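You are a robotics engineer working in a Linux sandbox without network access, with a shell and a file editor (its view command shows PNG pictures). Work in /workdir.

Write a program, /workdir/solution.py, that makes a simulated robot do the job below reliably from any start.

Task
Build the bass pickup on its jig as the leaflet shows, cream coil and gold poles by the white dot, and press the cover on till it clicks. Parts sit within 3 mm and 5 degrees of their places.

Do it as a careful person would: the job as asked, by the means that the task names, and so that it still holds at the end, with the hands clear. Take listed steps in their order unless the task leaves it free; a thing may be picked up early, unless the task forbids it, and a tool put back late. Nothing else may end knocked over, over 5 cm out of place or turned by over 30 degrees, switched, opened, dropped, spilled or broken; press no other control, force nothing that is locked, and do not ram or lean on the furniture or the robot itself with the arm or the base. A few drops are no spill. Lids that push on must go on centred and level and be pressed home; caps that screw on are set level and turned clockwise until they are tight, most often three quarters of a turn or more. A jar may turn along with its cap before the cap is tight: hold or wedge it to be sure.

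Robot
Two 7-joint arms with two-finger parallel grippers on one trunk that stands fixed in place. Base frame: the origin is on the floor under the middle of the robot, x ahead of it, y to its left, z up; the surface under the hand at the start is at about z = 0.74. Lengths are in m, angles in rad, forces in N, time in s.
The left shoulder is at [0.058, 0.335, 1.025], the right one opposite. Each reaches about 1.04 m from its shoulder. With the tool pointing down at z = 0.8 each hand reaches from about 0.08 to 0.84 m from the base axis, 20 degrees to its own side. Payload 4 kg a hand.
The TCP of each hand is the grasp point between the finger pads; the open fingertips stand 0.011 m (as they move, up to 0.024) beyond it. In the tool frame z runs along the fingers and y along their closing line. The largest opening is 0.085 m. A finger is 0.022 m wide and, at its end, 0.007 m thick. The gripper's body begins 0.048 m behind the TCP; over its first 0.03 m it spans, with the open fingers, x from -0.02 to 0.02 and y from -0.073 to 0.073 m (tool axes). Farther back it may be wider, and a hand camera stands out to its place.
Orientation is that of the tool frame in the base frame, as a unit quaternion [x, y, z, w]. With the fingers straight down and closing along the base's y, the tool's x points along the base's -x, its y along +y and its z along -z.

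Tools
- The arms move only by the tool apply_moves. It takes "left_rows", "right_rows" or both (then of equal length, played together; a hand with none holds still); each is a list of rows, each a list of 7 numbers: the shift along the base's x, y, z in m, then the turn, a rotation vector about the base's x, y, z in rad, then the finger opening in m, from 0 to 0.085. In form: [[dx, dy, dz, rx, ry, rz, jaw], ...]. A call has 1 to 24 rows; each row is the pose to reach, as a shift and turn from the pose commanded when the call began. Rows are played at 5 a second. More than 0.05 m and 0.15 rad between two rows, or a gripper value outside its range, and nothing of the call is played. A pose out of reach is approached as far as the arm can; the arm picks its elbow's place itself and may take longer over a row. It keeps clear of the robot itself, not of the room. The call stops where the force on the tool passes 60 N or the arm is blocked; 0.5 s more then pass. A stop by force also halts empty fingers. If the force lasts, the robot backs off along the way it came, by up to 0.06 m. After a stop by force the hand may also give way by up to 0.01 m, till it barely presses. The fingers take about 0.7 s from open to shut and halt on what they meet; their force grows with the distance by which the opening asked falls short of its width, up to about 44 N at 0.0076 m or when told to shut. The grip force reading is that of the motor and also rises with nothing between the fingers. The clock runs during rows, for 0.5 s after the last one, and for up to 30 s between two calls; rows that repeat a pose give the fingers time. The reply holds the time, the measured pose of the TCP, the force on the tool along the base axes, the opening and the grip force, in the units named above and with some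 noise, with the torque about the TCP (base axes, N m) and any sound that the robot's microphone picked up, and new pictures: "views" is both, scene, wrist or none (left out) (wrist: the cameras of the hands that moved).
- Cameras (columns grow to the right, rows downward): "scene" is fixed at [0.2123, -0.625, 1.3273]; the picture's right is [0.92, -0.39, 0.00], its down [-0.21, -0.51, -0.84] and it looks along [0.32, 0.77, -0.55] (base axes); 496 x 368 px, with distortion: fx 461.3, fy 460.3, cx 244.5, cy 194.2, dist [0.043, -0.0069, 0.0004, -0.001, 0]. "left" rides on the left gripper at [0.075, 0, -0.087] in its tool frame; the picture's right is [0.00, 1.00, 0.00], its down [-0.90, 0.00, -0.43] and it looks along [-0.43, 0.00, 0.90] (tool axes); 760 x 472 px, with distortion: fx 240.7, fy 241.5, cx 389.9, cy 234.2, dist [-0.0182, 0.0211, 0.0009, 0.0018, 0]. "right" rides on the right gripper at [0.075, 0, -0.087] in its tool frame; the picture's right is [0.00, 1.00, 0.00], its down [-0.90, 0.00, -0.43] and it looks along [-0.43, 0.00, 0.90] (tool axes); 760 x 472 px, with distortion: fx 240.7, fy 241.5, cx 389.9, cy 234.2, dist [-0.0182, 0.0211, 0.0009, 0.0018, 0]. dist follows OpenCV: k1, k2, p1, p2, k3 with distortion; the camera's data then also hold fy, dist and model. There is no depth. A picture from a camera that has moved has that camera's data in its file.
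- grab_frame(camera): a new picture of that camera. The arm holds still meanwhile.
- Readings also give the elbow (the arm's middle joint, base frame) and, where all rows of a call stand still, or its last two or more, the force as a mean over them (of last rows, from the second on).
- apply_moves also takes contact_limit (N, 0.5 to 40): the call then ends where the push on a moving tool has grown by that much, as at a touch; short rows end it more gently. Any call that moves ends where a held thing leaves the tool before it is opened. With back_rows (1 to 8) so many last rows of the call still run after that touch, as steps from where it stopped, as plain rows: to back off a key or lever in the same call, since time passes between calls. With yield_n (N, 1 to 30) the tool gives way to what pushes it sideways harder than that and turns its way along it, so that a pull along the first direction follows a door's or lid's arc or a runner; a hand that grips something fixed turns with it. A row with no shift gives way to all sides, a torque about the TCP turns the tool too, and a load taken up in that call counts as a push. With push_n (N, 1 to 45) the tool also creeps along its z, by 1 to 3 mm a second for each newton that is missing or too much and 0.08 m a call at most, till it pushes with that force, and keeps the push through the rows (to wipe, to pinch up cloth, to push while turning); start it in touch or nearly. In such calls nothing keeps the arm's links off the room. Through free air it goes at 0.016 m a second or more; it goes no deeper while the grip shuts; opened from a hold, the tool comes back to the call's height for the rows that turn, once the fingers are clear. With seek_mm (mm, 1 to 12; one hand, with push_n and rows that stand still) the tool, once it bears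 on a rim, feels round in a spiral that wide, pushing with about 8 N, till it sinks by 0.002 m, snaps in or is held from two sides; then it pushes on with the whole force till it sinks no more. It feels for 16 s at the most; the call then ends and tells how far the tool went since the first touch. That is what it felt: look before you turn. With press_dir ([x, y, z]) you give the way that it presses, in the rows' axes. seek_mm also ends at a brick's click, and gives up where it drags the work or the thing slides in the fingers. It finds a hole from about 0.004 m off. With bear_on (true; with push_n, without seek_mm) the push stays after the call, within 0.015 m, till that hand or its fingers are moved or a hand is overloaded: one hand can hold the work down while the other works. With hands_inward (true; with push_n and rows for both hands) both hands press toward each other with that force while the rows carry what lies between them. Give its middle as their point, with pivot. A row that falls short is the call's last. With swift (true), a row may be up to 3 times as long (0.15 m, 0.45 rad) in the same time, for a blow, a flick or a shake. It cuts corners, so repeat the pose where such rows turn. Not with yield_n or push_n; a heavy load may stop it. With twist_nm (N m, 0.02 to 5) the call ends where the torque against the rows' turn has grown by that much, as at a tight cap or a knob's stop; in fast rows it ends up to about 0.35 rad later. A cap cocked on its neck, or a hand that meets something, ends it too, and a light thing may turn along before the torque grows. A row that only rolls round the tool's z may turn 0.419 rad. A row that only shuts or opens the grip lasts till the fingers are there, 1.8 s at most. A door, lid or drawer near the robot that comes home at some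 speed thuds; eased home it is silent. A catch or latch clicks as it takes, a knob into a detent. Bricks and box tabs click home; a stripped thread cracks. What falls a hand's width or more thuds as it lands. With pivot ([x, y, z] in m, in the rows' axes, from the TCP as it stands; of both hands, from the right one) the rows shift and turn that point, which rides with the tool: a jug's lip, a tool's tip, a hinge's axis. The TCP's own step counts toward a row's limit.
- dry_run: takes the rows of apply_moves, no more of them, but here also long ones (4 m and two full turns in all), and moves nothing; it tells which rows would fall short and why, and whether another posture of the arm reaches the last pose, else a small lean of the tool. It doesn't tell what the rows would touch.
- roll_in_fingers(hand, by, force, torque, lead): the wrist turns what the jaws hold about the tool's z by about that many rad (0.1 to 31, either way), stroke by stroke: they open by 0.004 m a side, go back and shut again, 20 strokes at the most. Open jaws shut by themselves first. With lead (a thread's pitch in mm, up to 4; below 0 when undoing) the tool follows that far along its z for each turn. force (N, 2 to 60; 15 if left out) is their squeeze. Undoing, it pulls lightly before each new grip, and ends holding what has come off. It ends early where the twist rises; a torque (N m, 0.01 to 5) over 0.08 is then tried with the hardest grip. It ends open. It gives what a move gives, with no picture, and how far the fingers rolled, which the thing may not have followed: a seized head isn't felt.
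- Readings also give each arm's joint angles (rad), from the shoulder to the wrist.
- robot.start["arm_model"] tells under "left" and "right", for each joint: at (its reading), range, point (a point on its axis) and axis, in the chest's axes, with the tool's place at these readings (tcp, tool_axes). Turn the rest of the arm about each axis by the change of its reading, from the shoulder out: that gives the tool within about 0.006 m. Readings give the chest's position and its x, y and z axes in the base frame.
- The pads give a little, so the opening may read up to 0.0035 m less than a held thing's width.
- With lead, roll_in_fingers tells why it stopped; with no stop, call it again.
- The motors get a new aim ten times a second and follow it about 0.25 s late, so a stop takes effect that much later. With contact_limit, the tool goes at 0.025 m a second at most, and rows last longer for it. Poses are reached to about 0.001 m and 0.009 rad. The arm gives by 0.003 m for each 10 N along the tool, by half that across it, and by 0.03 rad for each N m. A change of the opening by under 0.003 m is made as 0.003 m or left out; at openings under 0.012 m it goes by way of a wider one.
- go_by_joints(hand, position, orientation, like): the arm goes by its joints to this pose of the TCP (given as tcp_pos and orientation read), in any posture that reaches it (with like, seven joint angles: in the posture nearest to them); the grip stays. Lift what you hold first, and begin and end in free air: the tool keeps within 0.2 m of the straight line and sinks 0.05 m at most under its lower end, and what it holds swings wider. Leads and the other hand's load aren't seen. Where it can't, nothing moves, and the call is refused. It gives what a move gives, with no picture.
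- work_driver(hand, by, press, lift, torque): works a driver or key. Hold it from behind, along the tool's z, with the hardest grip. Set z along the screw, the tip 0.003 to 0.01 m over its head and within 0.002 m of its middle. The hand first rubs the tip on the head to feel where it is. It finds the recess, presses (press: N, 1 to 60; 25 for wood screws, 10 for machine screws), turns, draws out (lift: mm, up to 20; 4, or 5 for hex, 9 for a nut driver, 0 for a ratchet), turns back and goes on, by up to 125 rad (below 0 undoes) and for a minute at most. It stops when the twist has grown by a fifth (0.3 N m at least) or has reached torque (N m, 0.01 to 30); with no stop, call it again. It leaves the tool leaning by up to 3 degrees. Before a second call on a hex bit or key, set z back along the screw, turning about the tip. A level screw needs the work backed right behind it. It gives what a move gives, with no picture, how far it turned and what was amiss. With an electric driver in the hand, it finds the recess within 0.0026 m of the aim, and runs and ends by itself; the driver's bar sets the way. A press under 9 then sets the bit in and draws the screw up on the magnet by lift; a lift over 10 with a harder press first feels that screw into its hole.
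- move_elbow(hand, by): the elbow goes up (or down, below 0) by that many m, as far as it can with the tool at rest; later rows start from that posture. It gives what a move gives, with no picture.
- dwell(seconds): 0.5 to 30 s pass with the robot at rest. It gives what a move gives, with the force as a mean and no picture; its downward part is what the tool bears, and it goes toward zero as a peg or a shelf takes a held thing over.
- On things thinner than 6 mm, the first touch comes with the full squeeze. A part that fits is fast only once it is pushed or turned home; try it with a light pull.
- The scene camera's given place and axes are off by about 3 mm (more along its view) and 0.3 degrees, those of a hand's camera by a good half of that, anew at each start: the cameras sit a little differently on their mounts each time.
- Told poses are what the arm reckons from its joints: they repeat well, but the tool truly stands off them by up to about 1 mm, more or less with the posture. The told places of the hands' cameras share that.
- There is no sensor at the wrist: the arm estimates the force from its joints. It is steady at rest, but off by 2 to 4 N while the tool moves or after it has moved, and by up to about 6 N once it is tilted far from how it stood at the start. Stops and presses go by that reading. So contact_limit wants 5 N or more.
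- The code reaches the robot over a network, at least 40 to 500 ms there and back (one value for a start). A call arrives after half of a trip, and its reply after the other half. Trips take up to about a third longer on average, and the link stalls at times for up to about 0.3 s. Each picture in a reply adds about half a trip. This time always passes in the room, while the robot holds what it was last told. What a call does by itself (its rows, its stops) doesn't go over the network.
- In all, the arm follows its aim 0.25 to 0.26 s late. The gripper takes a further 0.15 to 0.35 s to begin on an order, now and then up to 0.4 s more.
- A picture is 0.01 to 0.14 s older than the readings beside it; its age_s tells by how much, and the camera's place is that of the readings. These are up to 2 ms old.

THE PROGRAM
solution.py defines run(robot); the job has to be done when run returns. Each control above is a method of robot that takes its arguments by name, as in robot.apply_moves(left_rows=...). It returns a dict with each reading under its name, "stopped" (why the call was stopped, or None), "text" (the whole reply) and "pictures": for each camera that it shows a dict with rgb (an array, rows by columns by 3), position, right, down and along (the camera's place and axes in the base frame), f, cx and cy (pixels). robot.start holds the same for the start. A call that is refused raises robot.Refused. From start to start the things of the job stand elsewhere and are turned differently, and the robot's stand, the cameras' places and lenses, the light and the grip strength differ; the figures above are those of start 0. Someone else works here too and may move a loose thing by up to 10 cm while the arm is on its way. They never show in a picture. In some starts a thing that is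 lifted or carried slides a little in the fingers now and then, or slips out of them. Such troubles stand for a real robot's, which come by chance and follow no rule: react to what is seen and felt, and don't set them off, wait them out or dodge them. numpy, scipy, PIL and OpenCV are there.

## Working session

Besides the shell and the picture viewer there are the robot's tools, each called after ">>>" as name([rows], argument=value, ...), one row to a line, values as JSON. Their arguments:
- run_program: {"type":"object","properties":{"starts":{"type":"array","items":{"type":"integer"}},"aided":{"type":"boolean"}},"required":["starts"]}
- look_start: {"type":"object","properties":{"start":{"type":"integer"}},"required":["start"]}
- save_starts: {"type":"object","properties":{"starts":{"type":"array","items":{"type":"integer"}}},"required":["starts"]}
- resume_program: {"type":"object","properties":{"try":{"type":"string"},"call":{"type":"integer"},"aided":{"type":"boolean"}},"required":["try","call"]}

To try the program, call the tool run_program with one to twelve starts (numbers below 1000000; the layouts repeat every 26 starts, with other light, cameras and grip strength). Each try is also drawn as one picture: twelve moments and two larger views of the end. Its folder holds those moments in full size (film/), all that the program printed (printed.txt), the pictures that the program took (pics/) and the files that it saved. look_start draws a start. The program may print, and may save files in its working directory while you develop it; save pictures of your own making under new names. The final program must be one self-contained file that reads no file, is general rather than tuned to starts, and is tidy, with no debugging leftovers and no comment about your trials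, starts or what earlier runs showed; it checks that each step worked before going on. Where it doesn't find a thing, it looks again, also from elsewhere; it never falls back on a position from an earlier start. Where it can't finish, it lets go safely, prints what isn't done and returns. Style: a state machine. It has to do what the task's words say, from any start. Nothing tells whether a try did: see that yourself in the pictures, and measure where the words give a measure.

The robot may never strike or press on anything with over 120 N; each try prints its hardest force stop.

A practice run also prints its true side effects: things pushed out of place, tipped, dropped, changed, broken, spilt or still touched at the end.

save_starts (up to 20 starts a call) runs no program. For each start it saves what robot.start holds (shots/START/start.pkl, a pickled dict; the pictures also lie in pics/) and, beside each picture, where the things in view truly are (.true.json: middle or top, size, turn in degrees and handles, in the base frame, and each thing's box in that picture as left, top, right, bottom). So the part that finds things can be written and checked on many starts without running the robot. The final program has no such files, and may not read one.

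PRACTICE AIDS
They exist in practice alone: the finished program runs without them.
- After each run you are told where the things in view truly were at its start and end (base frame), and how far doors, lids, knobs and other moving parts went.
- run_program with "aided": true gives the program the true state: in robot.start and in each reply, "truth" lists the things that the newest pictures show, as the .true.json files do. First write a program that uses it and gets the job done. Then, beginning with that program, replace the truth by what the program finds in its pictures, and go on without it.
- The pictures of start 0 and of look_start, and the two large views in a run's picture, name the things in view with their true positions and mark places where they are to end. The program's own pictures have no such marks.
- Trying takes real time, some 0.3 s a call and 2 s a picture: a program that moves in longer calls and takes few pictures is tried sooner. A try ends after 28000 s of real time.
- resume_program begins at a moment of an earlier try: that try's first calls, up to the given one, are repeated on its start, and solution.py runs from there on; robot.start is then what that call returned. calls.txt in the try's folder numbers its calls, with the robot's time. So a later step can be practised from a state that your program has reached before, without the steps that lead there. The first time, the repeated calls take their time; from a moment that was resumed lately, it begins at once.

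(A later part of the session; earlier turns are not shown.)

```bash
cd /workdir && cat p7_job.py
```

```text
# --------------------------------------------------------------------------------------
# The job
# --------------------------------------------------------------------------------------

@dataclass(eq=False)
class Step:
    """A step of the leaflet. The heights are those of the part's foot above its seat."""
    shape: Shape
    seat: np.ndarray        # on the jig's top, with the white dot toward +y
    base: Shape             # the part that locates it
    entry: float            # where it first meets its guides
    guided: float           # below this, the guides hold it
    release: float          # where it is let go
    play: float             # how far off it may be and still find its guides
    proud: float            # how high its highest corner may seem to be once it is let go


STEPS = ([Step(PLATE, millimetres(0, 0, 0), JIG, *millimetres(8, 3, -1, 1.3, 3.5)),
          Step(BAR, millimetres(0, 0, 1.5), PLATE, *millimetres(2.8, 1.4, -0.5, 1.0, 1.2)),
          Step(CREAM, millimetres(0, 11.3, 7.5), PLATE, *millimetres(10, 6, -0.5, 1.0, 1.8)),
          Step(BLACK, millimetres(0, -11.3, 7.5), PLATE, *millimetres(13, 7.8, 6, 0.8, 1.8))]
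         + [Step(metal, np.array([x, side * ROW_OFFSET, 1.5 * MM]), coil, *millimetres(19, 15, 11.5, 1.1, 2.8))
            for metal, coil, side in ((GOLD, CREAM, 1), (SILVER, BLACK, -1)) for x in HOLE_ROW]
         + [Step(COVER, millimetres(0, 0, 1.5), PLATE, *millimetres(22, 9, 1, 0.8, 5))])
NUDGES = [(0, 0), (0, 0), (0, 1), (0, -1), (1, 0), (-1, 0), (1.2, 1.2), (-1.2, -1.2), (1.2, -1.2), (-1.2, 1.2)]
TRAVEL_HEIGHT = 0.115
SETBACKS_ALLOWED, TIME_ALLOWED = 14, 2400
EASY_GRASP, EASY_DRAG = 17, 6        # costs


class GiveUp(Exception):
    """The job cannot be carried on."""


class Builder:
    """The state machine: each state is a method that returns the next state.

    prepare > calibrate > take_stock > choose > inspect > pick > align > insert > check > choose ...
    A part that cannot go straight to its seat goes pick > set_down > choose. One that is missing
    or has fallen leads through recover or survey to take_stock. The last check leads to press.
    """

    def __init__(self, robot):
        self.robot = robot
        self.hands = [Hand(robot, name) for name in ("left", "right")]
        self.bench = Bench()
        self.views, self.scans = [], 0
        self.grasp = self.held = self.goal = None
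        self.setbacks = [0] * (len(STEPS) + 1)
        self.refits, self.barred = [], []
        self.tapped = self.clicked = False

    def run(self):
        state = self.prepare
        try:
            while state:
                if max(hand.reply["time"] for hand in self.hands) > TIME_ALLOWED:
                    raise GiveUp("it takes too long")
                state = state()
        except (GiveUp, self.robot.Refused) as reason:
            self.give_up(reason)

    # ---- helpers -------------------------------------------------------------------

    @property
    def step(self):
        return STEPS[min(len(self.bench.built), len(STEPS) - 1)]

    @property
    def hand(self):
        return self.grasp.hand

    def setback(self, what):
        print(f"{self.step.shape.name}: {what}")
        self.setbacks[len(self.bench.built)] += 1
        if max(self.setbacks) > SETBACKS_ALLOWED:
            raise GiveUp(what)

    def seat(self):
        """Where the present part's foot has to go, following the part that locates it."""
        step, top = self.step, self.bench.jig.place @ pose((0, 0, JIG.size[2]))
        seat = top @ pose(step.seat)
        for earlier, thing in zip(STEPS, self.bench.built):
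            if thing.shape is step.base:
                seat = thing.place @ pose(step.seat - earlier.seat)
        return flat(*seat[:2, 3], top[2, 3] + step.seat[2], yaw_of(seat))

    def track(self, views, hidden=()):
        """Measures afresh the built parts that guide others, as they have play on their pins.

        Gives what carries a pose of the bench to where these views show it, by the jig's marks."""
        jig, built = self.bench.jig, self.bench.built
        shown = refine(views, JIG_MARKS, jig.place, freedom(1, 1, 0.3, yaw=0.3), hidden, (3, 2, 1.25))
        shown = shown @ inverse(jig.place)
        for thing in built:
            if any(thing.shape is step.base for step in STEPS):
                face = (-np.inf, -np.inf, thing.place[2, 3] + thing.shape.face)
                above = [np.maximum(other.corners(MM), face) for other in built
                         if other is not thing and other.corners()[:, 2].max() > face[2] + MM]
                thing.place = inverse(shown) @ refine(views, thing.shape, shown @ thing.place,
                                                      freedom(0.4, 0.4, yaw=0.3), [*hidden, *above], (2, 1.5, 1.25))
        return shown

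    def way(self, hand, goal):
        """The corners of the empty hand's way to a goal."""
        up, over, _ = hand.route(goal, self.bench.floor + TRAVEL_HEIGHT)
        clear = min(up[2, 3] - hand.aim[2, 3], HOVER * (hand.aim[2, 3] < self.bench.floor + 0.06))
        return [raised(hand.aim, clear), hand.pulled_in(up), hand.pulled_in(over), goal]

    def park_pose(self, hand):
        return tool_pose((0.36, hand.side * 0.45, self.bench.floor + 0.22), hand.side * 70 * DEG)

    def park(self, hand):
        goal = self.park_pose(hand)
        if not close(hand.aim, goal, 0.02, 0.2) and not hand.move(*self.way(hand, goal)):
            self.rise(hand, self.bench.floor + 0.15)
            hand.untangle(goal)

    def unwind(self, hand):
        if hand.tangled:
            self.rise(hand, self.bench.floor + 0.135)
            hand.untangle(self.park_pose(hand))

    def make_room(self, hand):
        for other in self.hands:
            if other is not hand:
                self.park(other)

    def rise(self, hand, height):
        for _ in range(2):
            if hand.aim[2, 3] < height - MM:
                hand.move(raised(hand.aim, height - hand.aim[2, 3]))

    def scan(self, variant=0):
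        """Pictures of the whole table; each variant takes them from other places."""
        views, height = [], self.bench.floor + 0.135
        for hand in self.hands:
            self.rise(hand, height)
            self.unwind(hand)
            hand.jaw = OPEN
        dx, dy, yaw = ((0, 0, 15), (-0.06, 0.07, 30), (-0.03, -0.07, 25))[variant % 3]
        columns = [(0.42 + dx, 0), (0.56 + dx, 0), (0.72 + dx, 0.2)]
        for ys, order in (((0.3, -0.1), columns), ((0.1, -0.3), columns[::-1])):
            for x, lean in order:
                views += look_together(self.hands, [
                    hand.pulled_in(tool_pose((x, y + dy, height), hand.side * yaw * DEG, (lean, 0)))
                    for hand, y in zip(self.hands, ys)])
        return views

    def look_over(self, hand, point, count):
        """Close pictures of a place from several sides."""
        over = tool_pose((*point[:2], self.bench.floor + 0.095), hand.side * np.pi / 2)
        self.rise(hand, over[2, 3])
        return [hand.look(hand.pulled_in(over @ pose(offset)), jaw=OPEN)
                for offset in millimetres((-35, -55, 0), (-75, 55, 0), (-95, -35, 0), (-15, 35, 0))[:count]]

    def carry_to(self, goal, look=False):
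        """Takes the held thing to a pose, no higher over the table than a clear way needs."""
        hand, around, size = self.hand, Surroundings(self.bench), self.held.shape.size
        points = np.vstack([hand_points(self.grasp.width, self.grasp.width),
                            carry(self.held.place, skin(size * (-0.5, -0.5, 0), size * (0.5, 0.5, 1), 6 * MM))])
        for height in self.bench.floor + np.arange(0.055, 0.2, 0.008):
            corners = hand.route(goal, height)
            poses = [corners[0]] + hand.path(corners[1:2], 0.01, corners[0])
            if all(around.cost(carry(raised(tool, -5 * MM), points)) == 0
                   and carry(tool, points)[:, 2].min() > self.bench.floor + POLE_LENGTH + 5 * MM for tool in poses):
                break
        return hand.move(*corners, step=0.03, look=look)

    def let_go(self, margin):
        self.hand.move(jaw=max(self.hand.width, self.grasp.width) + margin)
        self.held = None

    # ---- states --------------------------------------------------------------------

    def prepare(self):
        """Looks for the jig."""
        self.views = self.scan(self.setbacks[0])
        self.bench.jig = find_jig(self.views, self.bench.coarse, self.bench.floor)
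        if self.bench.jig is None:
            self.setback("the jig is not in sight")
            return self.prepare
        return self.calibrate

    def calibrate(self):
        """Each hand feels the jig's height and sets its camera by the jig's screws and dot."""
        bench, jigs = self.bench, []
        top = bench.jig.place @ pose((0, 0, JIG.size[2]))
        for hand in self.hands:
            self.make_room(hand)
            above = hand.pulled_in(tool_pose(top[:3, 3] + (0, 0, 0.05), hand.side * np.pi / 2))
            hand.move(*self.way(hand, above), jaw=0.02)
            touched = hand.lower(raised(above, -0.038), slow=0.022, limit=6) > 2 * MM
            jig = Thing(JIG, raised(bench.jig.place, hand.tool[2, 3] - tip_length(hand.width) - top[2, 3]))
            self.rise(hand, top[2, 3] + 0.055)
            views = best_views([view for view in self.views if view.hand is hand], jig.place, 3)
            for yaw, back, height in ((15, 0, 0.055), (90, 0, 0.055), (180, 0, 0.055), (90, 0.07, 0.11)):
                over = tool_pose(top[:3, 3] + (-back, 0, height), hand.side * yaw * DEG)
                views.append(hand.look(hand.pulled_in(over @ pose((-0.055, 0, 0))), jaw=OPEN))
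            if calibrate(hand, views, jig) < 0.7 or not touched:
                self.setback("the jig is not where it seemed to be")
                return self.prepare
            jigs.append(jig.place)
        middle = np.mean([place[:3, 3] for place in jigs], 0)
        bench.floor = middle[2]
        bench.jig.place = flat(*middle, yaw_of(jigs[0] + jigs[1]))
        for hand, place in zip(self.hands, jigs):
            hand.correct(middle - place[:3, 3])
            print(hand.name, "bias", np.round(hand.bias / MM, 1), bench.floor)  # DEV
        for view in self.views:
            view.tool = shifted(view.tool, view.hand.bias)
        return self.take_stock

    def survey(self):
        """Looks over the whole table again, from other places if the last look found nothing."""
        self.views = self.views[-16:] + self.scan(self.scans)
        return self.take_stock

    def take_stock(self):
        self.bench.take_stock(self.views, [step.shape for step in STEPS[len(self.bench.built):]])
        self.scans += 1
        return self.choose

    def is_barred(self, grasp):
        """Whether this grasp has failed before, or two others that differ only in their turn."""
        wrist = grasp.hand.wrist
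        alike = [other.tool for other in self.barred if other.hand is grasp.hand and other.width == grasp.width
                 and np.linalg.norm(wrist(other.tool) - wrist(grasp.tool)) < 15 * MM]
        return len(alike) > 1 or any(close(tool, grasp.tool, 15 * MM, 0.5) for tool in alike)

    def plan(self, things, ways, limit=np.inf):
        """The best of the ways(surroundings, hands, thing) to get at any of these things."""
        options = []
        for thing in things:
            around = Surroundings(self.bench, thing)
            grasps = [grasp for grasp in ways(around, self.hands, thing)
                      if grasp.cost < limit and not self.is_barred(grasp)]
            options += [(grasp, around) for grasp in grasps[:12]]
        for grasp, around in sorted(options, key=lambda option: option[0].cost):
            if not grasp.fits and grasp.spot is None:
                grasp.spot = free_spot(around, self.hands, grasp, in_jaws(grasp.thing, grasp.tool))
            if grasp.fits or grasp.spot is not None:
                return grasp
        return None

    def choose(self):
        """Picks the next thing to take: the step's part, or else whatever is in its way."""
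        bench = self.bench
        needed = bench.strays() or bench.parts(self.step.shape)
        free = [thing for thing in needed if not bench.riders(thing)]
        direct = grasps_of if bench.strays() else partial(grasps_of, seat=self.seat())
        choices = [(free, direct, EASY_GRASP), (free, drags_of, EASY_DRAG), (free, direct)]
        choices += [([other], grasps_of) for thing in needed
                    for other in bench.riders(thing) + bench.neighbours(thing, 0.05)]
        grasp = next(filter(None, (self.plan(*choice) for choice in choices + [(needed, drags_of)])), None)
        if grasp is None:
            if self.scans:
                self.setback("cannot be got at" if needed else "not in sight")
            return self.survey
        self.grasp, self.views, self.scans = grasp, [], 0
        return self.inspect

    def inspect(self):
        """Hovers over the thing, sees whether it is still there and measures its place."""
        grasp, hand, thing = self.grasp, self.hand, self.grasp.thing
        self.make_room(hand)
        self.unwind(hand)
        way = self.way(hand, drawn_back(grasp.tool, HOVER))
        end = seat_pose(hand, in_jaws(thing, grasp.tool), self.seat()) if grasp.fits else grasp.spot
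        if not (hand.reaches(way + [grasp.tool, way[-1], raised(end, HOVER), end])
                and hand.move(*way, jaw=grasp.opening, look=True)):
            self.setback("out of reach that way")
            self.barred.append(grasp)
            return self.choose
        views = [hand.view()]
        place = comb(views, thing.shape, thing.place, thing.sliding(3, 0), thing.sliding(0.5, 0))
        place = refine(views, thing.shape, place, thing.sliding(2, 3))
        merit = support(views, thing.shape, place)
        print("inspect", np.round((place - thing.place)[:3, 3] / MM, 1), round(merit, 2))  # DEV
        if merit > (0.3 if isinstance(thing.shape, Pole) else 0.5):
            grasp.tool, thing.place = place @ inverse(thing.place) @ grasp.tool, place
            print("goldness", round(goldness(views, place), 2)) if isinstance(thing.shape, Pole) else 0  # DEV
            if isinstance(thing.shape, Pole) and pole_of(views, place).shape is not thing.shape:
                self.setback("is of the other metal")
                thing.shape = pole_of(views, place).shape
                return self.choose
        elif not any(np.linalg.norm(point - thing.middle) < 4 * MM for point in self.bench.doubted):
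            self.setback("not where it was")
            self.bench.doubted.append(thing.middle)
            return self.survey
        return self.pick if grasp.width else self.drag

    def drag(self):
        """Presses the shut fingers on a block that they cannot get round, and slides it clear."""
        grasp, hand, thing = self.grasp, self.hand, self.grasp.thing
        self.setback("has to be slid into the open")
        self.barred.append(grasp)
        hand.lower(raised(grasp.tool, -2 * MM), slow=0.01)
        start = hand.tool
        hand.move(shifted(hand.aim, (grasp.spot - grasp.tool)[:3, 3] * (1, 1, 0)), step=4 * MM, push_n=8)
        hand.aim = hand.tool
        thing.place = shifted(thing.place, (hand.tool - start)[:3, 3] * (1, 1, 0))
        self.rise(hand, hand.aim[2, 3] + HOVER)
        return self.choose

    def pick(self):
        """Goes down, shuts the jaws and feels whether the thing is between them."""
        grasp, hand, thing = self.grasp, self.hand, self.grasp.thing
        hand.move(drawn_back(grasp.tool, HOVER - 0.01))
        short = hand.lower(grasp.tool, slow=4 * MM)
        if short < 2.5 * MM:
            hand.move(raised(hand.aim, 0.7 * MM * bool(hand.reply["stopped"])),
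                      jaw=grasp.width - GRIPS[thing.shape].squeeze)
            print("pick short", round(short / MM, 1), "width", hand.width)  # DEV
            if hand.holding and abs(hand.width - grasp.width) < 3.5 * MM:
                self.held = in_jaws(thing, hand.tool)
                self.bench.loose.remove(thing)
                return self.align if grasp.fits else self.set_down
            if thing.shape in BARS and grasp.width < BAR.size[0]:
                hand.move(jaw=0)
                if hand.holding:
                    return self.rethink_bar
            hand.move(jaw=grasp.opening)
        self.setback("the fingers did not get it")
        self.barred.append(grasp)
        self.bench.doubted.append(thing.middle)
        return self.recover

    def rethink_bar(self):
        """The jaws tell whether the bar lies flat or stands on its edge."""
        hand, bar = self.hand, self.grasp.thing
        self.setback("lies otherwise than it seemed")
        middle = carry(hand.tool, in_jaws(bar, hand.tool).middle)
        bottom = max(bar.corners()[:, 2].min(), self.bench.floor)
        bar.shape = min(BARS, key=lambda shape: abs(shape.size[1] - hand.width))
        bar.place = flat(*middle[:2], bottom, yaw_of(bar.place))
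        hand.move(jaw=self.grasp.opening + 6 * MM)
        self.rise(hand, hand.aim[2, 3] + HOVER)
        return self.choose

    def set_down(self):
        """Puts the held thing on a clear part of the table, to be taken afresh."""
        grasp, hand, held = self.grasp, self.hand, self.held
        sink = 0 if held.shape in LAID_FLAT else 3 * MM
        for _ in range(3):
            if grasp.spot is None:
                grasp.spot = free_spot(Surroundings(self.bench), self.hands, grasp, held)
            if grasp.spot is None:
                break
            spot, grasp.spot = grasp.spot, None
            arrived = self.carry_to(raised(spot, 0.022))
            short = hand.lower(raised(spot, -sink), slow=0.012) - sink if arrived and hand.holding else np.inf
            print("set down short", round(short / MM, 1))  # DEV
            if not hand.holding:
                self.setback("slipped out of the fingers")
                return self.recover
            laid = Thing(held.shape, hand.tool @ held.place)
            if short < (9 * MM if hand.reply["stopped"] else 2.5 * MM):
                if laid.on_its_side:
                    laid.place = raised(laid.place, -short)
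                else:
                    laid.place = flat(*laid.middle[:2], self.bench.floor, yaw_of(laid.place))
                self.bench.loose += [laid] * (held.shape not in LAID_FLAT)
                return self.withdraw
            self.bench.doubted.append(laid.middle)
        raise GiveUp("there is no room to set it down")

    def withdraw(self):
        """Lets go. Once the jig is cleared of what fell on it, its last part is checked again."""
        bench = self.bench
        self.let_go(14 * MM)
        self.hand.move(drawn_back(self.hand.aim, HOVER), step=0.015)
        if bench.built and bench.is_on_jig(self.grasp.thing) and not bench.strays():
            bench.built.pop()
            return self.check
        return self.choose

    def align(self):
        """Carries the part over its seat and measures there how it sits in the fingers."""
        hand, step, held = self.hand, self.step, self.held
        arrived = self.carry_to(raised(seat_pose(hand, held, self.seat()), step.entry + 7 * MM), look=True)
        if not hand.holding:
            self.setback("slipped out of the fingers")
            return self.recover
        view = hand.view()
        seen = view.tool @ held.place if isinstance(held.shape, Pole) else held_pose(view, held)
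        if seen is None or not arrived:
            self.setback("has shifted in the fingers" if arrived else "cannot be brought to its seat so")
            return self.set_down
        held.place = inverse(view.tool) @ seen
        shown = self.track([view], [Thing(held.shape, seen).corners(2 * MM)])
        self.goal = seat_pose(hand, held, shown @ self.seat())
        return self.insert

    def insert(self):
        """Lowers the part by feel; where it lands on a rim, lifts it and tries a little aside."""
        hand, step = self.hand, self.step
        rim = step.entry
        for nudge in NUDGES:
            goal = shifted(self.goal, carry(pose(turn=turn_of(self.seat())), (*nudge, 0)) * step.play)
            hand.move(raised(goal, rim + 3 * MM))
            height = hand.lower(raised(goal, step.release), slow=0.03) + step.release
            print("insert", nudge, round(height / MM, 1), np.round((hand.tool - goal)[:2, 3] / MM, 1))  # DEV
            if not hand.holding:
                self.setback("slipped out of the fingers")
                return self.recover
            if height < step.guided + min(rim - step.entry, 3 * MM):
                self.let_go(7 * MM)
                self.tapped = False
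                return self.check
            if not hand.reply["stopped"]:
                break
            rim = max(rim, height)
            self.rise(hand, goal[2, 3] + rim + 3 * MM)
        self.setback("does not go in")
        return self.set_down

    def recover(self):
        """After a miss or a fall: opens the hand and looks at the place from close by."""
        hand, self.held = self.hand, None
        place = hand.tool[:3, 3]
        if self.bench.jig.distance(place) < 0.01:
            self.tapped = False
            return self.check
        self.views = self.look_over(hand, place, 3)
        return self.survey

    def check(self):
        """Sees whether the part sits on its seat."""
        step = self.step
        self.views = self.look_over(self.hand, self.bench.jig.middle, 2)
        shown = self.track(self.views, [Thing(step.shape, self.seat()).corners(MM)])
        seat = self.seat()
        offset = seated_offset(self.views, step.shape, shown @ seat)
        if offset is None:
            self.setback("is not on its seat")
            self.views = self.look_over(self.hand, self.bench.jig.middle, 4)
            return self.survey
        if max(0, offset[2, 3]) + abs(offset[2, :2]) @ step.shape.size[:2] / 2 > step.proud:
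            self.setback("stands proud")
            if not self.tapped:
                return self.tap
            self.bench.loose.append(Thing(step.shape, seat @ offset))
            self.refits.append(step)
            if self.refits.count(step) % 2 == 0 and step.shape in (BAR, CREAM, BLACK):
                self.bench.loose.append(self.bench.built.pop())
            return self.choose
        self.bench.built.append(Thing(step.shape, seat @ flat(*offset[:2, 3], 0, yaw_of(offset))))
        self.barred, self.bench.doubted = [], []
        return self.press if step.shape is COVER else self.choose

    def fingertips_on(self, opening, along=0.0):
        """Brings the fingertips down on the top of the present part until they touch it."""
        hand, shape = self.hand, self.step.shape
        tool = grasp_pose(np.eye(4), opening, shape.face, along)
        goal = seat_pose(hand, Thing(shape, inverse(tool)), self.seat())
        hand.move(*hand.route(raised(goal, self.step.entry + 4 * MM), goal[2, 3] + 0.03), jaw=opening)
        return hand.lower(raised(goal, -MM), slow=0.03, limit=10) - MM

    def tap(self):
        """Pushes a part that has caught on its way down."""
        self.fingertips_on(0.036 if self.step.shape is COVER else 0.0)
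        self.tapped = True
        return self.check

    def press(self):
        """Presses on both long rims of the cover, harder each time, until it clicks."""
        hand = self.hand
        for along in millimetres(0, 25, -25, 0):
            self.fingertips_on(0.036, along)
            for force in (15, 25, 35, 45):
                hand.move(*[hand.aim] * 4, push_n=force)
                hand.aim = hand.tool
                print("press", force, hand.tool[2, 3], hand.heard)  # DEV
                if any(word in sound for sound in hand.heard for word in ("snap", "click")):
                    self.clicked = True
                    break
            self.rise(hand, hand.aim[2, 3] + 0.01)
            views = self.look_over(hand, self.bench.jig.middle, 2)
            offset = seated_offset(views, COVER, self.track(views, [self.bench.built[-1].corners(MM)]) @ self.seat())
            if self.clicked and offset is not None and offset[2, 3] < MM and tilt_of(offset) < 1.5 * DEG:
                return self.finish
        raise GiveUp("the cover does not click home")

    def finish(self):
        for hand in self.hands:
            self.park(hand)
        print("The pickup is built and its cover has clicked home.")
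        return None

    def give_up(self, reason):
        """Lets go of whatever is held, where it rests on something, and tells what is left."""
        try:
            if self.held and self.hand.holding:
                self.hand.lower(raised(self.hand.aim, self.bench.floor - self.hand.aim[2, 3]), slow=0.06)
                self.let_go(10 * MM)
            for hand in self.hands:
                self.park(hand)
        except self.robot.Refused as refusal:
            print("The hands could not be withdrawn:", refusal)
        left = [step.shape.name for step in STEPS[len(self.bench.built):]]
        print(f"Stopped ({reason}). Not done:", ", ".join(left + ["pressing the cover home"]))


def run(robot):
    Builder(robot).run()
```

```bash
cd /workdir && cat p1_core.py p2_shapes.py p4_arm.py
```

```text
from dataclasses import dataclass, field
from functools import cache, cached_property, partial
from itertools import chain, product

import cv2
import numpy as np
from scipy.spatial.transform import Rotation

MM = 0.001
DEG = np.pi / 180


# --------------------------------------------------------------------------------------
# Poses (4 x 4 matrices)
# --------------------------------------------------------------------------------------

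def pose(position=(0, 0, 0), turn=(0, 0, 0)):
    """A pose from a position and a rotation vector."""
    result = np.eye(4)
    result[:3, :3] = Rotation.from_rotvec(turn).as_matrix()
    result[:3, 3] = position
    return result


def flat(x, y, z, yaw):
    return pose((x, y, z), (0, 0, yaw))


def shifted(start, shift):
    """The pose moved along the base's axes."""
    return pose(shift) @ start


def raised(start, height):
    return shifted(start, (0, 0, height))


def carry(frame, points):
    """Points given in a frame, in the frame's parent."""
    return np.asarray(points, float) @ frame[:3, :3].T + frame[:3, 3]


def inverse(frame):
    return np.linalg.inv(frame)


def turn_of(frame):
    return Rotation.from_matrix(frame[:3, :3]).as_rotvec()


def yaw_of(frame):
    return np.arctan2(frame[1, 0], frame[0, 0])


def tilt_of(frame):
    """The angle between a frame's z and the vertical, whichever end is up."""
    return np.arccos(min(1.0, abs(frame[2, 2])))


def wrapped(angle, period=2 * np.pi):
    return (angle + period / 2) % period - period / 2


POINTING_DOWN = pose(turn=(0, np.pi, 0))
HALF_TURN = pose(turn=(0, 0, np.pi))


def tool_pose(position, yaw, lean=(0, 0)):
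    """The tool pointing down, turned by yaw, with its tip then swung along lean (x, y; rad)."""
    return pose(position, (lean[1], -lean[0], 0)) @ flat(0, 0, 0, yaw) @ POINTING_DOWN


def tool_angles(tool):
    """The yaw and the lean of a tool pose."""
    out = tool[:2, 2]
    lean = out * np.arccos(np.clip(-tool[2, 2], -1, 1)) / max(np.linalg.norm(out), 1e-9)
    return yaw_of(pose(turn=(-lean[1], lean[0], 0)) @ tool @ POINTING_DOWN), lean


def close(first, second, distance, angle):
    """Whether two poses differ by less than a distance and an angle."""
    offset = inverse(first) @ second
    return np.linalg.norm(offset[:3, 3]) < distance and np.linalg.norm(turn_of(offset)) < angle


# --------------------------------------------------------------------------------------
# Shapes. A thing's frame lies in the middle of its foot, with x along its length.
# An edge sample is a row of 10: point, tangent, outward direction, and whether the inner
# side is the brighter (1), the darker (-1) or either (0).
# --------------------------------------------------------------------------------------

HOLE_ROW = np.array([-28.5, -9.5, 9.5, 28.5]) * MM
ROW_OFFSET = 11.3 * MM
POLE_RADIUS = 4.75 * MM
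POLE_LENGTH = 22 * MM


def ring(x, y, z, radius, count, shade=0):
    angle = (np.arange(count) + 0.5) * 2 * np.pi / count
    cos, sin, zero = np.cos(angle), np.sin(angle), np.zeros(count)
    return np.column_stack([x + radius * cos, y + radius * sin, zero + z,
                            -sin, cos, zero, cos, sin, zero, zero + shade])


def outline(corners, z, spacing, spare=1.5 * MM, least=3):
    """Samples along a counter-clockwise polygon, clear of its corners."""
    rows = []
    for start, end in zip(corners, np.roll(corners, -1, 0)):
        length = np.linalg.norm(end - start)
        tx, ty = (end - start) / length
        for run in np.linspace(spare, length - spare, max(least, int(length / spacing))):
            rows.append([start[0] + tx * run, start[1] + ty * run, z, tx, ty, 0, ty, -tx, 0, 0])
    return np.array(rows)


def rectangle(half_x, half_y):
    return np.array([(1, -1), (1, 1), (-1, 1), (-1, -1)]) * (half_x, half_y)


def box(low, high):
    return np.array(list(product(*zip(low, high))))


def coil_outline():
    rows = []
    for sx, sy in product((-1, 1), repeat=2):
        arc = ring(sx * 34 * MM, sy * 2 * MM, 13 * MM, 9 * MM, 16)
        rows.append(arc[(arc[:, 6] * sx > 0) & (arc[:, 7] * sy > 0)])
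    straight = outline(rectangle(34 * MM, 11 * MM), 13 * MM, 4 * MM)
    return np.vstack(rows + [straight[straight[:, 6] == 0]])


def holes(xs, ys, z, radius, count, shade=-1):
    return np.vstack([ring(x, y, z, radius, count, shade) for x in xs for y in ys])


@dataclass(eq=False)
class Shape:
    """A block with an outline (rim), marks on its top and a colour relative to the table's."""
    name: str
    size: np.ndarray
    face: float
    colour: tuple
    rim: np.ndarray
    wall: float = 0.0
    marks: np.ndarray = field(default_factory=lambda: np.zeros((0, 10)))
    solids: list = field(default_factory=list)

    def edges(self, eye):
        """What shows from the eye: the outline against the background, and the marks."""
        level = self.rim[:, 2].max(initial=0)
        facing = ((eye - self.rim[:, :3]) * self.rim[:, 6:9]).sum(1) > 0
        foot = self.rim[facing != (eye[2] < level - self.wall)]
        foot[:, 2] -= self.wall
        return np.vstack([self.rim[facing != (eye[2] > level)], foot] + [self.marks] * int(eye[2] > level))

    def body_points(self):
        """Points that show the shape's colour."""
        points = np.full((21, 3), self.face)
        points[:, 0] = np.linspace(-0.36, 0.36, len(points)) * self.size[0]
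        points[:, 1] = np.resize((-0.38, 0.38), len(points)) * self.size[1]
        return points

    def corners(self, margin=0.0):
        half = self.size[:2] / 2 + margin
        return box((*-half, 0), (*half, self.size[2]))


class Pole(Shape):
    def edges(self, eye):
        """The ends that show from the eye and the two sides of the barrel."""
        toward = eye[:2] / max(np.linalg.norm(eye[:2]), 1e-9)
        rows = []
        for end, shoulder, shows in ((POLE_LENGTH, POLE_LENGTH - MM, eye[2] > POLE_LENGTH + 0.02),
                                     (0, MM, eye[2] < -0.02)):
            circle = ring(0, 0, shoulder, POLE_RADIUS, 20)
            if shows:
                rows += [circle, ring(0, 0, end, POLE_RADIUS - MM, 12)]
            else:
                rows.append(circle[circle[:, 6:8] @ toward > 0.3])
        slant = np.linalg.norm(eye[:2]) / np.linalg.norm(eye)
        for sign, z in product((-1, 1), np.linspace(2 * MM, 20 * MM, int(12 * slant))):
            nx, ny = -sign * toward[1], sign * toward[0]
            rows.append([[nx * POLE_RADIUS, ny * POLE_RADIUS, z, 0, 0, 1, nx, ny, 0, 0]])
        return np.vstack(rows)


class CoilOnEdge(Shape):
    def edges(self, eye):
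        """Both flanges' rims where they face the eye, and all of a flange whose face shows."""
        rim, marks = (stood_up(rows) for rows in (self.rim, self.marks))
        facing = ((eye - rim[:, :3]) * rim[:, 6:9]).sum(1) > 0.03
        across = np.eye(10)[1]
        rows = [rim[facing] + y * across for y in millimetres(-6.5, -5.3, 5.3, 6.5)]
        if abs(eye[1]) > 0.25 * np.linalg.norm(eye):
            rows.append(np.vstack([rim[~facing], marks]) + np.sign(eye[1]) * 6.5 * MM * across)
        return np.vstack(rows)

    def body_points(self):
        return super().body_points() * (1, 0.4, 1)


def stood_up(rows):
    """Edge samples of a coil's face, laid into the middle plane of a coil that stands on its edge."""
    rows = rows[:, [0, 2, 1, 3, 5, 4, 6, 8, 7, 9]]
    rows[:, 1], rows[:, 2] = 0, rows[:, 2] + 11 * MM
    return rows


def millimetres(*values):
    return np.array(values, float) * MM


def blocks(*sizes):
    """Boxes on the foot, mirrored in x and y: (x, y, half length, half width, height) in mm."""
    return [box((sx * x - dx, sy * y - dy, 0), (sx * x + dx, sy * y + dy, z)) * MM
            for x, y, dx, dy, z in sizes for sx, sy in product((-1, 1), repeat=2)]


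# A colour is a range each of brightness, of red over green and of green over blue.
PLATE_CORNERS = millimetres((46, -25), (46, -7), (60, -7), (60, 7), (46, 7), (46, 25))
COIL_MARKS = np.vstack([holes(HOLE_ROW, [0], 13 * MM, 5.05 * MM, 16),
                        holes(millimetres(-38.2, 38.2), [0], 13 * MM, 1.9 * MM, 8)])
BAR_RIM = outline(rectangle(31.85 * MM, 5.95 * MM), 5.65 * MM, 1.5 * MM, least=12)
BAR_EDGE_RIM = outline(rectangle(31.85 * MM, 2.85 * MM), 11.75 * MM, 1.5 * MM, MM, least=12)
COPPER = ((0.25, 1.8), (0.47, 1.05), (0.3, 0.58))
JIG_SCREWS = holes(millimetres(-69, 69), millimetres(-39, 39), 20.2 * MM, 3.5 * MM, 16, 1)
JIG_DOT = ring(0, 38 * MM, 20 * MM, 7 * MM, 32, 1)

JIG = Shape("jig", millimetres(160, 100, 20), 20 * MM, ((0.25, 0.85), (0.27, 0.85), (0.02, 0.36)),
            outline(rectangle(80 * MM, 50 * MM), 19.5 * MM, 8 * MM, 4 * MM), 19.5 * MM,
            np.vstack([JIG_SCREWS, JIG_DOT]), blocks((40, 25, 40, 25, 20), (54, 0, 2, 2, 28)))
JIG_MARKS = Shape("jig's marks", JIG.size, JIG.face, JIG.colour, np.zeros((0, 10)), 0.0, JIG.marks)
HOLDER = Shape("pole holder", millimetres(144, 72, 15), 15 * MM,
               ((0.65, 1.4), (0.18, 0.45), (0.2, 0.46)),
               outline(rectangle(72 * MM, 36 * MM), 15 * MM, 6 * MM), 15 * MM)
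PLATE = Shape("base plate", millimetres(120, 50, 17.5), 1.5 * MM,
              ((0.3, 2.5), (-0.15, 0.65), (0.42, 1.2)),
              outline(np.vstack([PLATE_CORNERS, -PLATE_CORNERS]), 1.5 * MM, 3 * MM), 1.5 * MM,
              holes(millimetres(-54, 54), [0], 1.1 * MM, 2.5 * MM, 12, 0),
              blocks((23, 12.5, 23, 12.5, 1.5), (53, 0, 7, 7, 1.5), (20, 21.5, 20, 1, 7.5),
                     (38.2, 11.3, 1.5, 1.5, 17.5)))
BAR = Shape("ferrite bar", millimetres(64, 12, 6), 6 * MM, ((0.3, 0.72), (-0.1, 0.14), (-0.15, 0.1)),
            BAR_RIM, 5.2 * MM, BAR_RIM[BAR_RIM[:, 3] == 0])
CREAM = Shape("cream coil", millimetres(86, 22, 13), 13 * MM, ((0.95, 2.5), (-0.1, 0.16), (0.09, 0.34)),
              coil_outline(), 0.6 * MM, COIL_MARKS)
BLACK = Shape("black coil", millimetres(86, 22, 13), 13 * MM, ((0.12, 0.52), (-0.12, 0.2), (-0.15, 0.16)),
              coil_outline(), 0.6 * MM, COIL_MARKS)
COVER = Shape("cover", millimetres(92, 50, 21), 21 * MM, ((0.25, 1.2), (0.85, 2.0), (-0.15, 0.15)),
              outline(rectangle(46 * MM, 25 * MM), 21 * MM, 4 * MM, 4 * MM), 21 * MM,
              holes(HOLE_ROW, (-ROW_OFFSET, ROW_OFFSET), 21 * MM, 5.6 * MM, 12))
GOLD = Pole("gold pole", millimetres(9.5, 9.5, 22), POLE_LENGTH,
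            ((0.2, 2.5), (-0.15, 0.7), (0.3, 1.3)), ring(0, 0, POLE_LENGTH, POLE_RADIUS, 16))
SILVER = Pole("silver pole", GOLD.size, POLE_LENGTH,
              ((0.3, 2.5), (-0.15, 0.2), (-0.15, 0.2)), GOLD.rim)
POLE_HEAD = Shape("pole's head", GOLD.size, POLE_LENGTH, GOLD.colour,
                  ring(0, 0, POLE_LENGTH - MM, POLE_RADIUS, 24), 0.0,
                  ring(0, 0, POLE_LENGTH, POLE_RADIUS - MM, 16))
ON_EDGE = {coil: CoilOnEdge(coil.name + " on its edge", millimetres(86, 13, 22), 21 * MM, COPPER,
                            coil.rim, 0.0, coil.marks) for coil in (CREAM, BLACK)}
ON_EDGE[BAR] = Shape("ferrite bar on its edge", millimetres(64, 6, 12), 12 * MM, BAR.colour,
                     BAR_EDGE_RIM, 11.4 * MM, BAR_EDGE_RIM)
LAID_FLAT = {on_edge: shape for shape, on_edge in ON_EDGE.items()}
BARS = (BAR, ON_EDGE[BAR])
TABLE_COLOUR = ((0.5, 1.3), (-0.07, 0.09), (-0.08, 0.09))


def tip_length(width):
    """How far the fingertips stand beyond the TCP at this opening."""
    return np.interp(width, millimetres(0, 22, 35, 50, 60, 70, 85),
                     millimetres(24, 24, 23.1, 21, 18.9, 16.3, 11.2))


def finger_hulls(width):
    """Corner points, in the tool frame, of each finger's pad, back and links."""
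    gap, tip = width / 2, tip_length(width)
    pad = box((-11 * MM, gap, tip - 40 * MM), (11 * MM, gap + 7 * MM, tip))
    back = box((-9 * MM, gap + 7 * MM, tip - 50 * MM), (9 * MM, gap + 15 * MM, tip - 11 * MM))
    links = np.vstack([box((-19 * MM, gap + 2 * MM, tip - 46 * MM), (19 * MM, gap + 22 * MM, tip - 38 * MM)),
                       box((-20 * MM, 8 * MM, -70 * MM), (20 * MM, 73 * MM, -55 * MM))])
    return [hull * (1, sign, 1) for hull in (pad, back, links) for sign in (-1, 1)]


# --------------------------------------------------------------------------------------
# Arms
# --------------------------------------------------------------------------------------

OPEN = 0.085
HOVER = 0.04
WRIST_REACH = 0.731
WRIST_TO_TCP = 0.3095
DRIFT_GAIN = 0.3        # the share of each move's miss that later moves allow for
ELBOW_OUT = [-0.2, 0.5, -0.5, 1.5, 0.25, 1.2, 2.0]


class Hand:
    """One arm: its readings, the pose that it was last told, and its moves."""

    def __init__(self, robot, name):
        start = robot.start
        self.robot, self.name = robot, name
        self.side = 1 if name == "left" else -1
        self.bias, self.heard = np.zeros(3), []
        self.read(start)
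        self.aim, self.jaw = self.tool, min(self.width, OPEN)
        self.shoulder = (start["chest position"]
                         + np.dot(start["arm_model"][name]["point"][1], start["chest axes"]))
        self.told_mount = self.mount = inverse(self.tool) @ camera_pose(start["pictures"][name])

    def read(self, reply):
        self.reply = reply
        turn = Rotation.from_quat(reply[self.name + "_orientation"]).as_rotvec()
        self.tool = pose(reply[self.name + "_tcp_pos"] + self.bias, turn)
        self.width = reply[self.name + "_width"]
        self.force = np.array(reply[self.name + "_ft_force"])  # DEV
        self.heard += [str(reply["heard"])] if reply.get("heard") else []

    def correct(self, bias):
        """From now on, takes the tool to stand this far from where the arm reckons it."""
        self.bias = self.bias + bias
        self.tool, self.aim = shifted(self.tool, bias), shifted(self.aim, bias)

    @property
    def holding(self):
        return self.width > self.jaw + 2 * MM

    def wrist(self, tool):
        """The wrist's place as seen from the shoulder."""
        return tool[:3, 3] - WRIST_TO_TCP * tool[:3, 2] - self.shoulder

    def angles(self, tool):
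        """Yaw, lean and twist of a pose. The last joint cannot pass the twist 0."""
        yaw, lean = tool_angles(tool)
        heading = np.arctan2(*self.wrist(tool)[1::-1])
        twist = wrapped(self.side * (yaw - heading) - 140 * DEG) + 140 * DEG
        return heading + self.side * twist, lean, twist

    def strain(self, tool):
        """How awkward a pose is for this arm: 0 if easy, infinite if out of reach."""
        slack = WRIST_REACH - np.linalg.norm(self.wrist(raised(tool, HOVER)))
        twist = self.angles(tool)[2] / DEG
        if slack < 0 or not 10 < twist < 270 or self.wrist(tool)[0] < 0.15:
            return np.inf
        return (np.interp(slack, (0, 0.02, 0.06, 0.3), (4, 1, 0.3, 0))
                + np.interp(twist, (10, 35, 120, 220, 270), (2, 0.3, 0, 0.3, 2)))

    def pulled_in(self, tool):
        """The pose, drawn toward the shoulder as far as an easy reach needs."""
        wrist = self.wrist(tool)
        room = np.sqrt((WRIST_REACH - 0.015) ** 2 - wrist[2] ** 2)
        return shifted(tool, (*(wrist[:2] * min(0, room / np.linalg.norm(wrist[:2]) - 1)), 0))

    def path(self, goals, step=0.045, start=None):
        """Poses from the present aim through the goals, no farther apart than a row allows."""
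        poses, start = [], self.aim if start is None else start
        for goal, stride in zip(goals, np.broadcast_to(step, len(goals))):
            (yaw0, lean0, _), (yaw1, lean1, _) = self.angles(start), self.angles(goal)
            shift = goal[:3, 3] - start[:3, 3]
            angle = np.hypot(yaw1 - yaw0, np.linalg.norm(lean1 - lean0)) * (
                1 + 0.4 * max(np.linalg.norm(lean0), np.linalg.norm(lean1)))
            count = max(1, int(np.ceil(max(np.linalg.norm(shift) / stride, angle / 0.13))))
            poses += [tool_pose(start[:3, 3] + share * shift, yaw0 + share * (yaw1 - yaw0),
                                lean0 + share * (lean1 - lean0))
                      for share in np.arange(1, count + 1) / count]
            start = goal
        return poses

    def rows(self, poses):
        return {self.name + "_rows": [[*map(float, each[:3, 3] - self.aim[:3, 3]),
                                       *map(float, turn_of(each @ inverse(self.aim))), self.jaw]
                                      for each in poses]}

    def follow(self, reply, poses, free=True):
        """Takes in the reply to a call that played these poses; tells whether it got through."""
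        self.read(reply)
        start, self.aim = self.aim, poses[-1]
        arrived = not reply["stopped"] and close(self.tool, self.aim, 4 * MM, 0.04)
        if "on the row's line" in (reply["stopped"] or ""):
            line = (self.aim - start)[:3, 3]
            self.aim = shifted(self.aim, line * ((self.tool - self.aim)[:3, 3] @ line) / max(line @ line, 1e-10))
        elif reply["stopped"] or "out of reach" in reply["text"]:
            self.aim, arrived = self.tool, arrived and close(self.tool, self.aim, 2 * MM, 0.02)
        elif free and arrived:
            self.aim = shifted(self.aim, DRIFT_GAIN * (self.tool - self.aim)[:3, 3])
        if free and not arrived:
            self.aim = self.tool
        return arrived

    def move(self, *goals, jaw=None, step=0.045, look=False, **options):
        """Goes through the goals in straight lines; tells whether it got to the last one."""
        if jaw is not None:
            self.jaw = float(np.clip(jaw, 0, OPEN))
        poses = self.path(goals or [self.aim], step)
        poses += poses[-1:] * look
        while poses:
            batch, poses = poses[:24], poses[24:]
            shown = {"views": "wrist"} if look and not poses else {}
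            reply = self.robot.apply_moves(**self.rows(batch), **shown, **options)
            if not self.follow(reply, batch, free=bool(goals) and not options):
                return False
        return True

    def view(self):
        """The picture of the last move, or a new one."""
        pictures = self.reply.get("pictures") or {}
        if self.name not in pictures:
            pictures = self.robot.grab_frame(camera=self.name)["pictures"]
        return View(pictures[self.name], self)

    def look(self, *goals, **options):
        self.move(*goals, look=True, **options)
        return self.view()

    def route(self, goal, height):
        """The corners of a way to the goal that crosses the table at this height or above."""
        return [raised(end, max(0, height - end[2, 3])) for end in (self.aim, goal)] + [goal]

    def lower(self, goal, slow=6 * MM, limit=7):
        """Goes down to a pose, the last stretch slowly, or until it touches something.

        Gives how far above that pose it ended."""
        back = (self.aim - goal)[:3, 3]
        self.move(shifted(goal, back * min(1, slow / max(back[2], 1e-6))), goal,
                  step=(5 * MM, 1.2 * MM), contact_limit=limit)
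        return self.tool[2, 3] - goal[2, 3]

    def reaches(self, goals):
        """Whether the robot finds every pose on this way in reach."""
        poses = self.path(goals)
        poses = poses[::-1][::len(poses) // 24 + 1][::-1]
        try:
            return "fall short" not in self.robot.dry_run(**self.rows(poses))["text"]
        except self.robot.Refused:
            return False

    @property
    def tangled(self):
        """Whether the arm's shoulder or wrist is wound the other way round than usual."""
        joints = self.reply[self.name + "_joint angles"]
        return abs(joints[0]) > 1.8 or abs(joints[6] + self.angles(self.tool)[2] - np.pi) > 1.6

    def untangle(self, goal):
        """Brings the arm to the goal by its joints, into its usual posture.

        A wrist that is wound the other way only comes round with the tool leaning outward."""
        wrist = self.wrist(goal)
        for lean in (0, 0.3, 0.6, 0.9):
            leaned = tool_pose((0, 0, 0), self.angles(goal)[0], lean * wrist[:2] / np.linalg.norm(wrist[:2]))
            leaned = shifted(leaned, wrist - self.wrist(leaned))
            try:
                self.read(self.robot.go_by_joints(
                    hand=self.name, position=(leaned[:3, 3] - self.bias).tolist(), like=ELBOW_OUT,
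                    orientation=Rotation.from_matrix(leaned[:3, :3]).as_quat().tolist()))
            except self.robot.Refused:
                continue
            self.aim = self.tool
            return self.move(goal) if lean else True
        return False


def look_together(hands, goals):
    """Moves both hands at once and takes a picture with each."""
    paths = [hand.path([goal]) for hand, goal in zip(hands, goals)]
    count = max(map(len, paths)) + 1
    paths = [path + path[-1:] * (count - len(path)) for path in paths]
    for first in range(0, count, 24):
        batches = [path[first:first + 24] for path in paths]
        reply = hands[0].robot.apply_moves(views="wrist" if first + 24 >= count else "none",
                                           **hands[0].rows(batches[0]), **hands[1].rows(batches[1]))
        if not all([hand.follow(reply, batch) for hand, batch in zip(hands, batches)]):
            break
    return [hand.view() for hand in hands]
```

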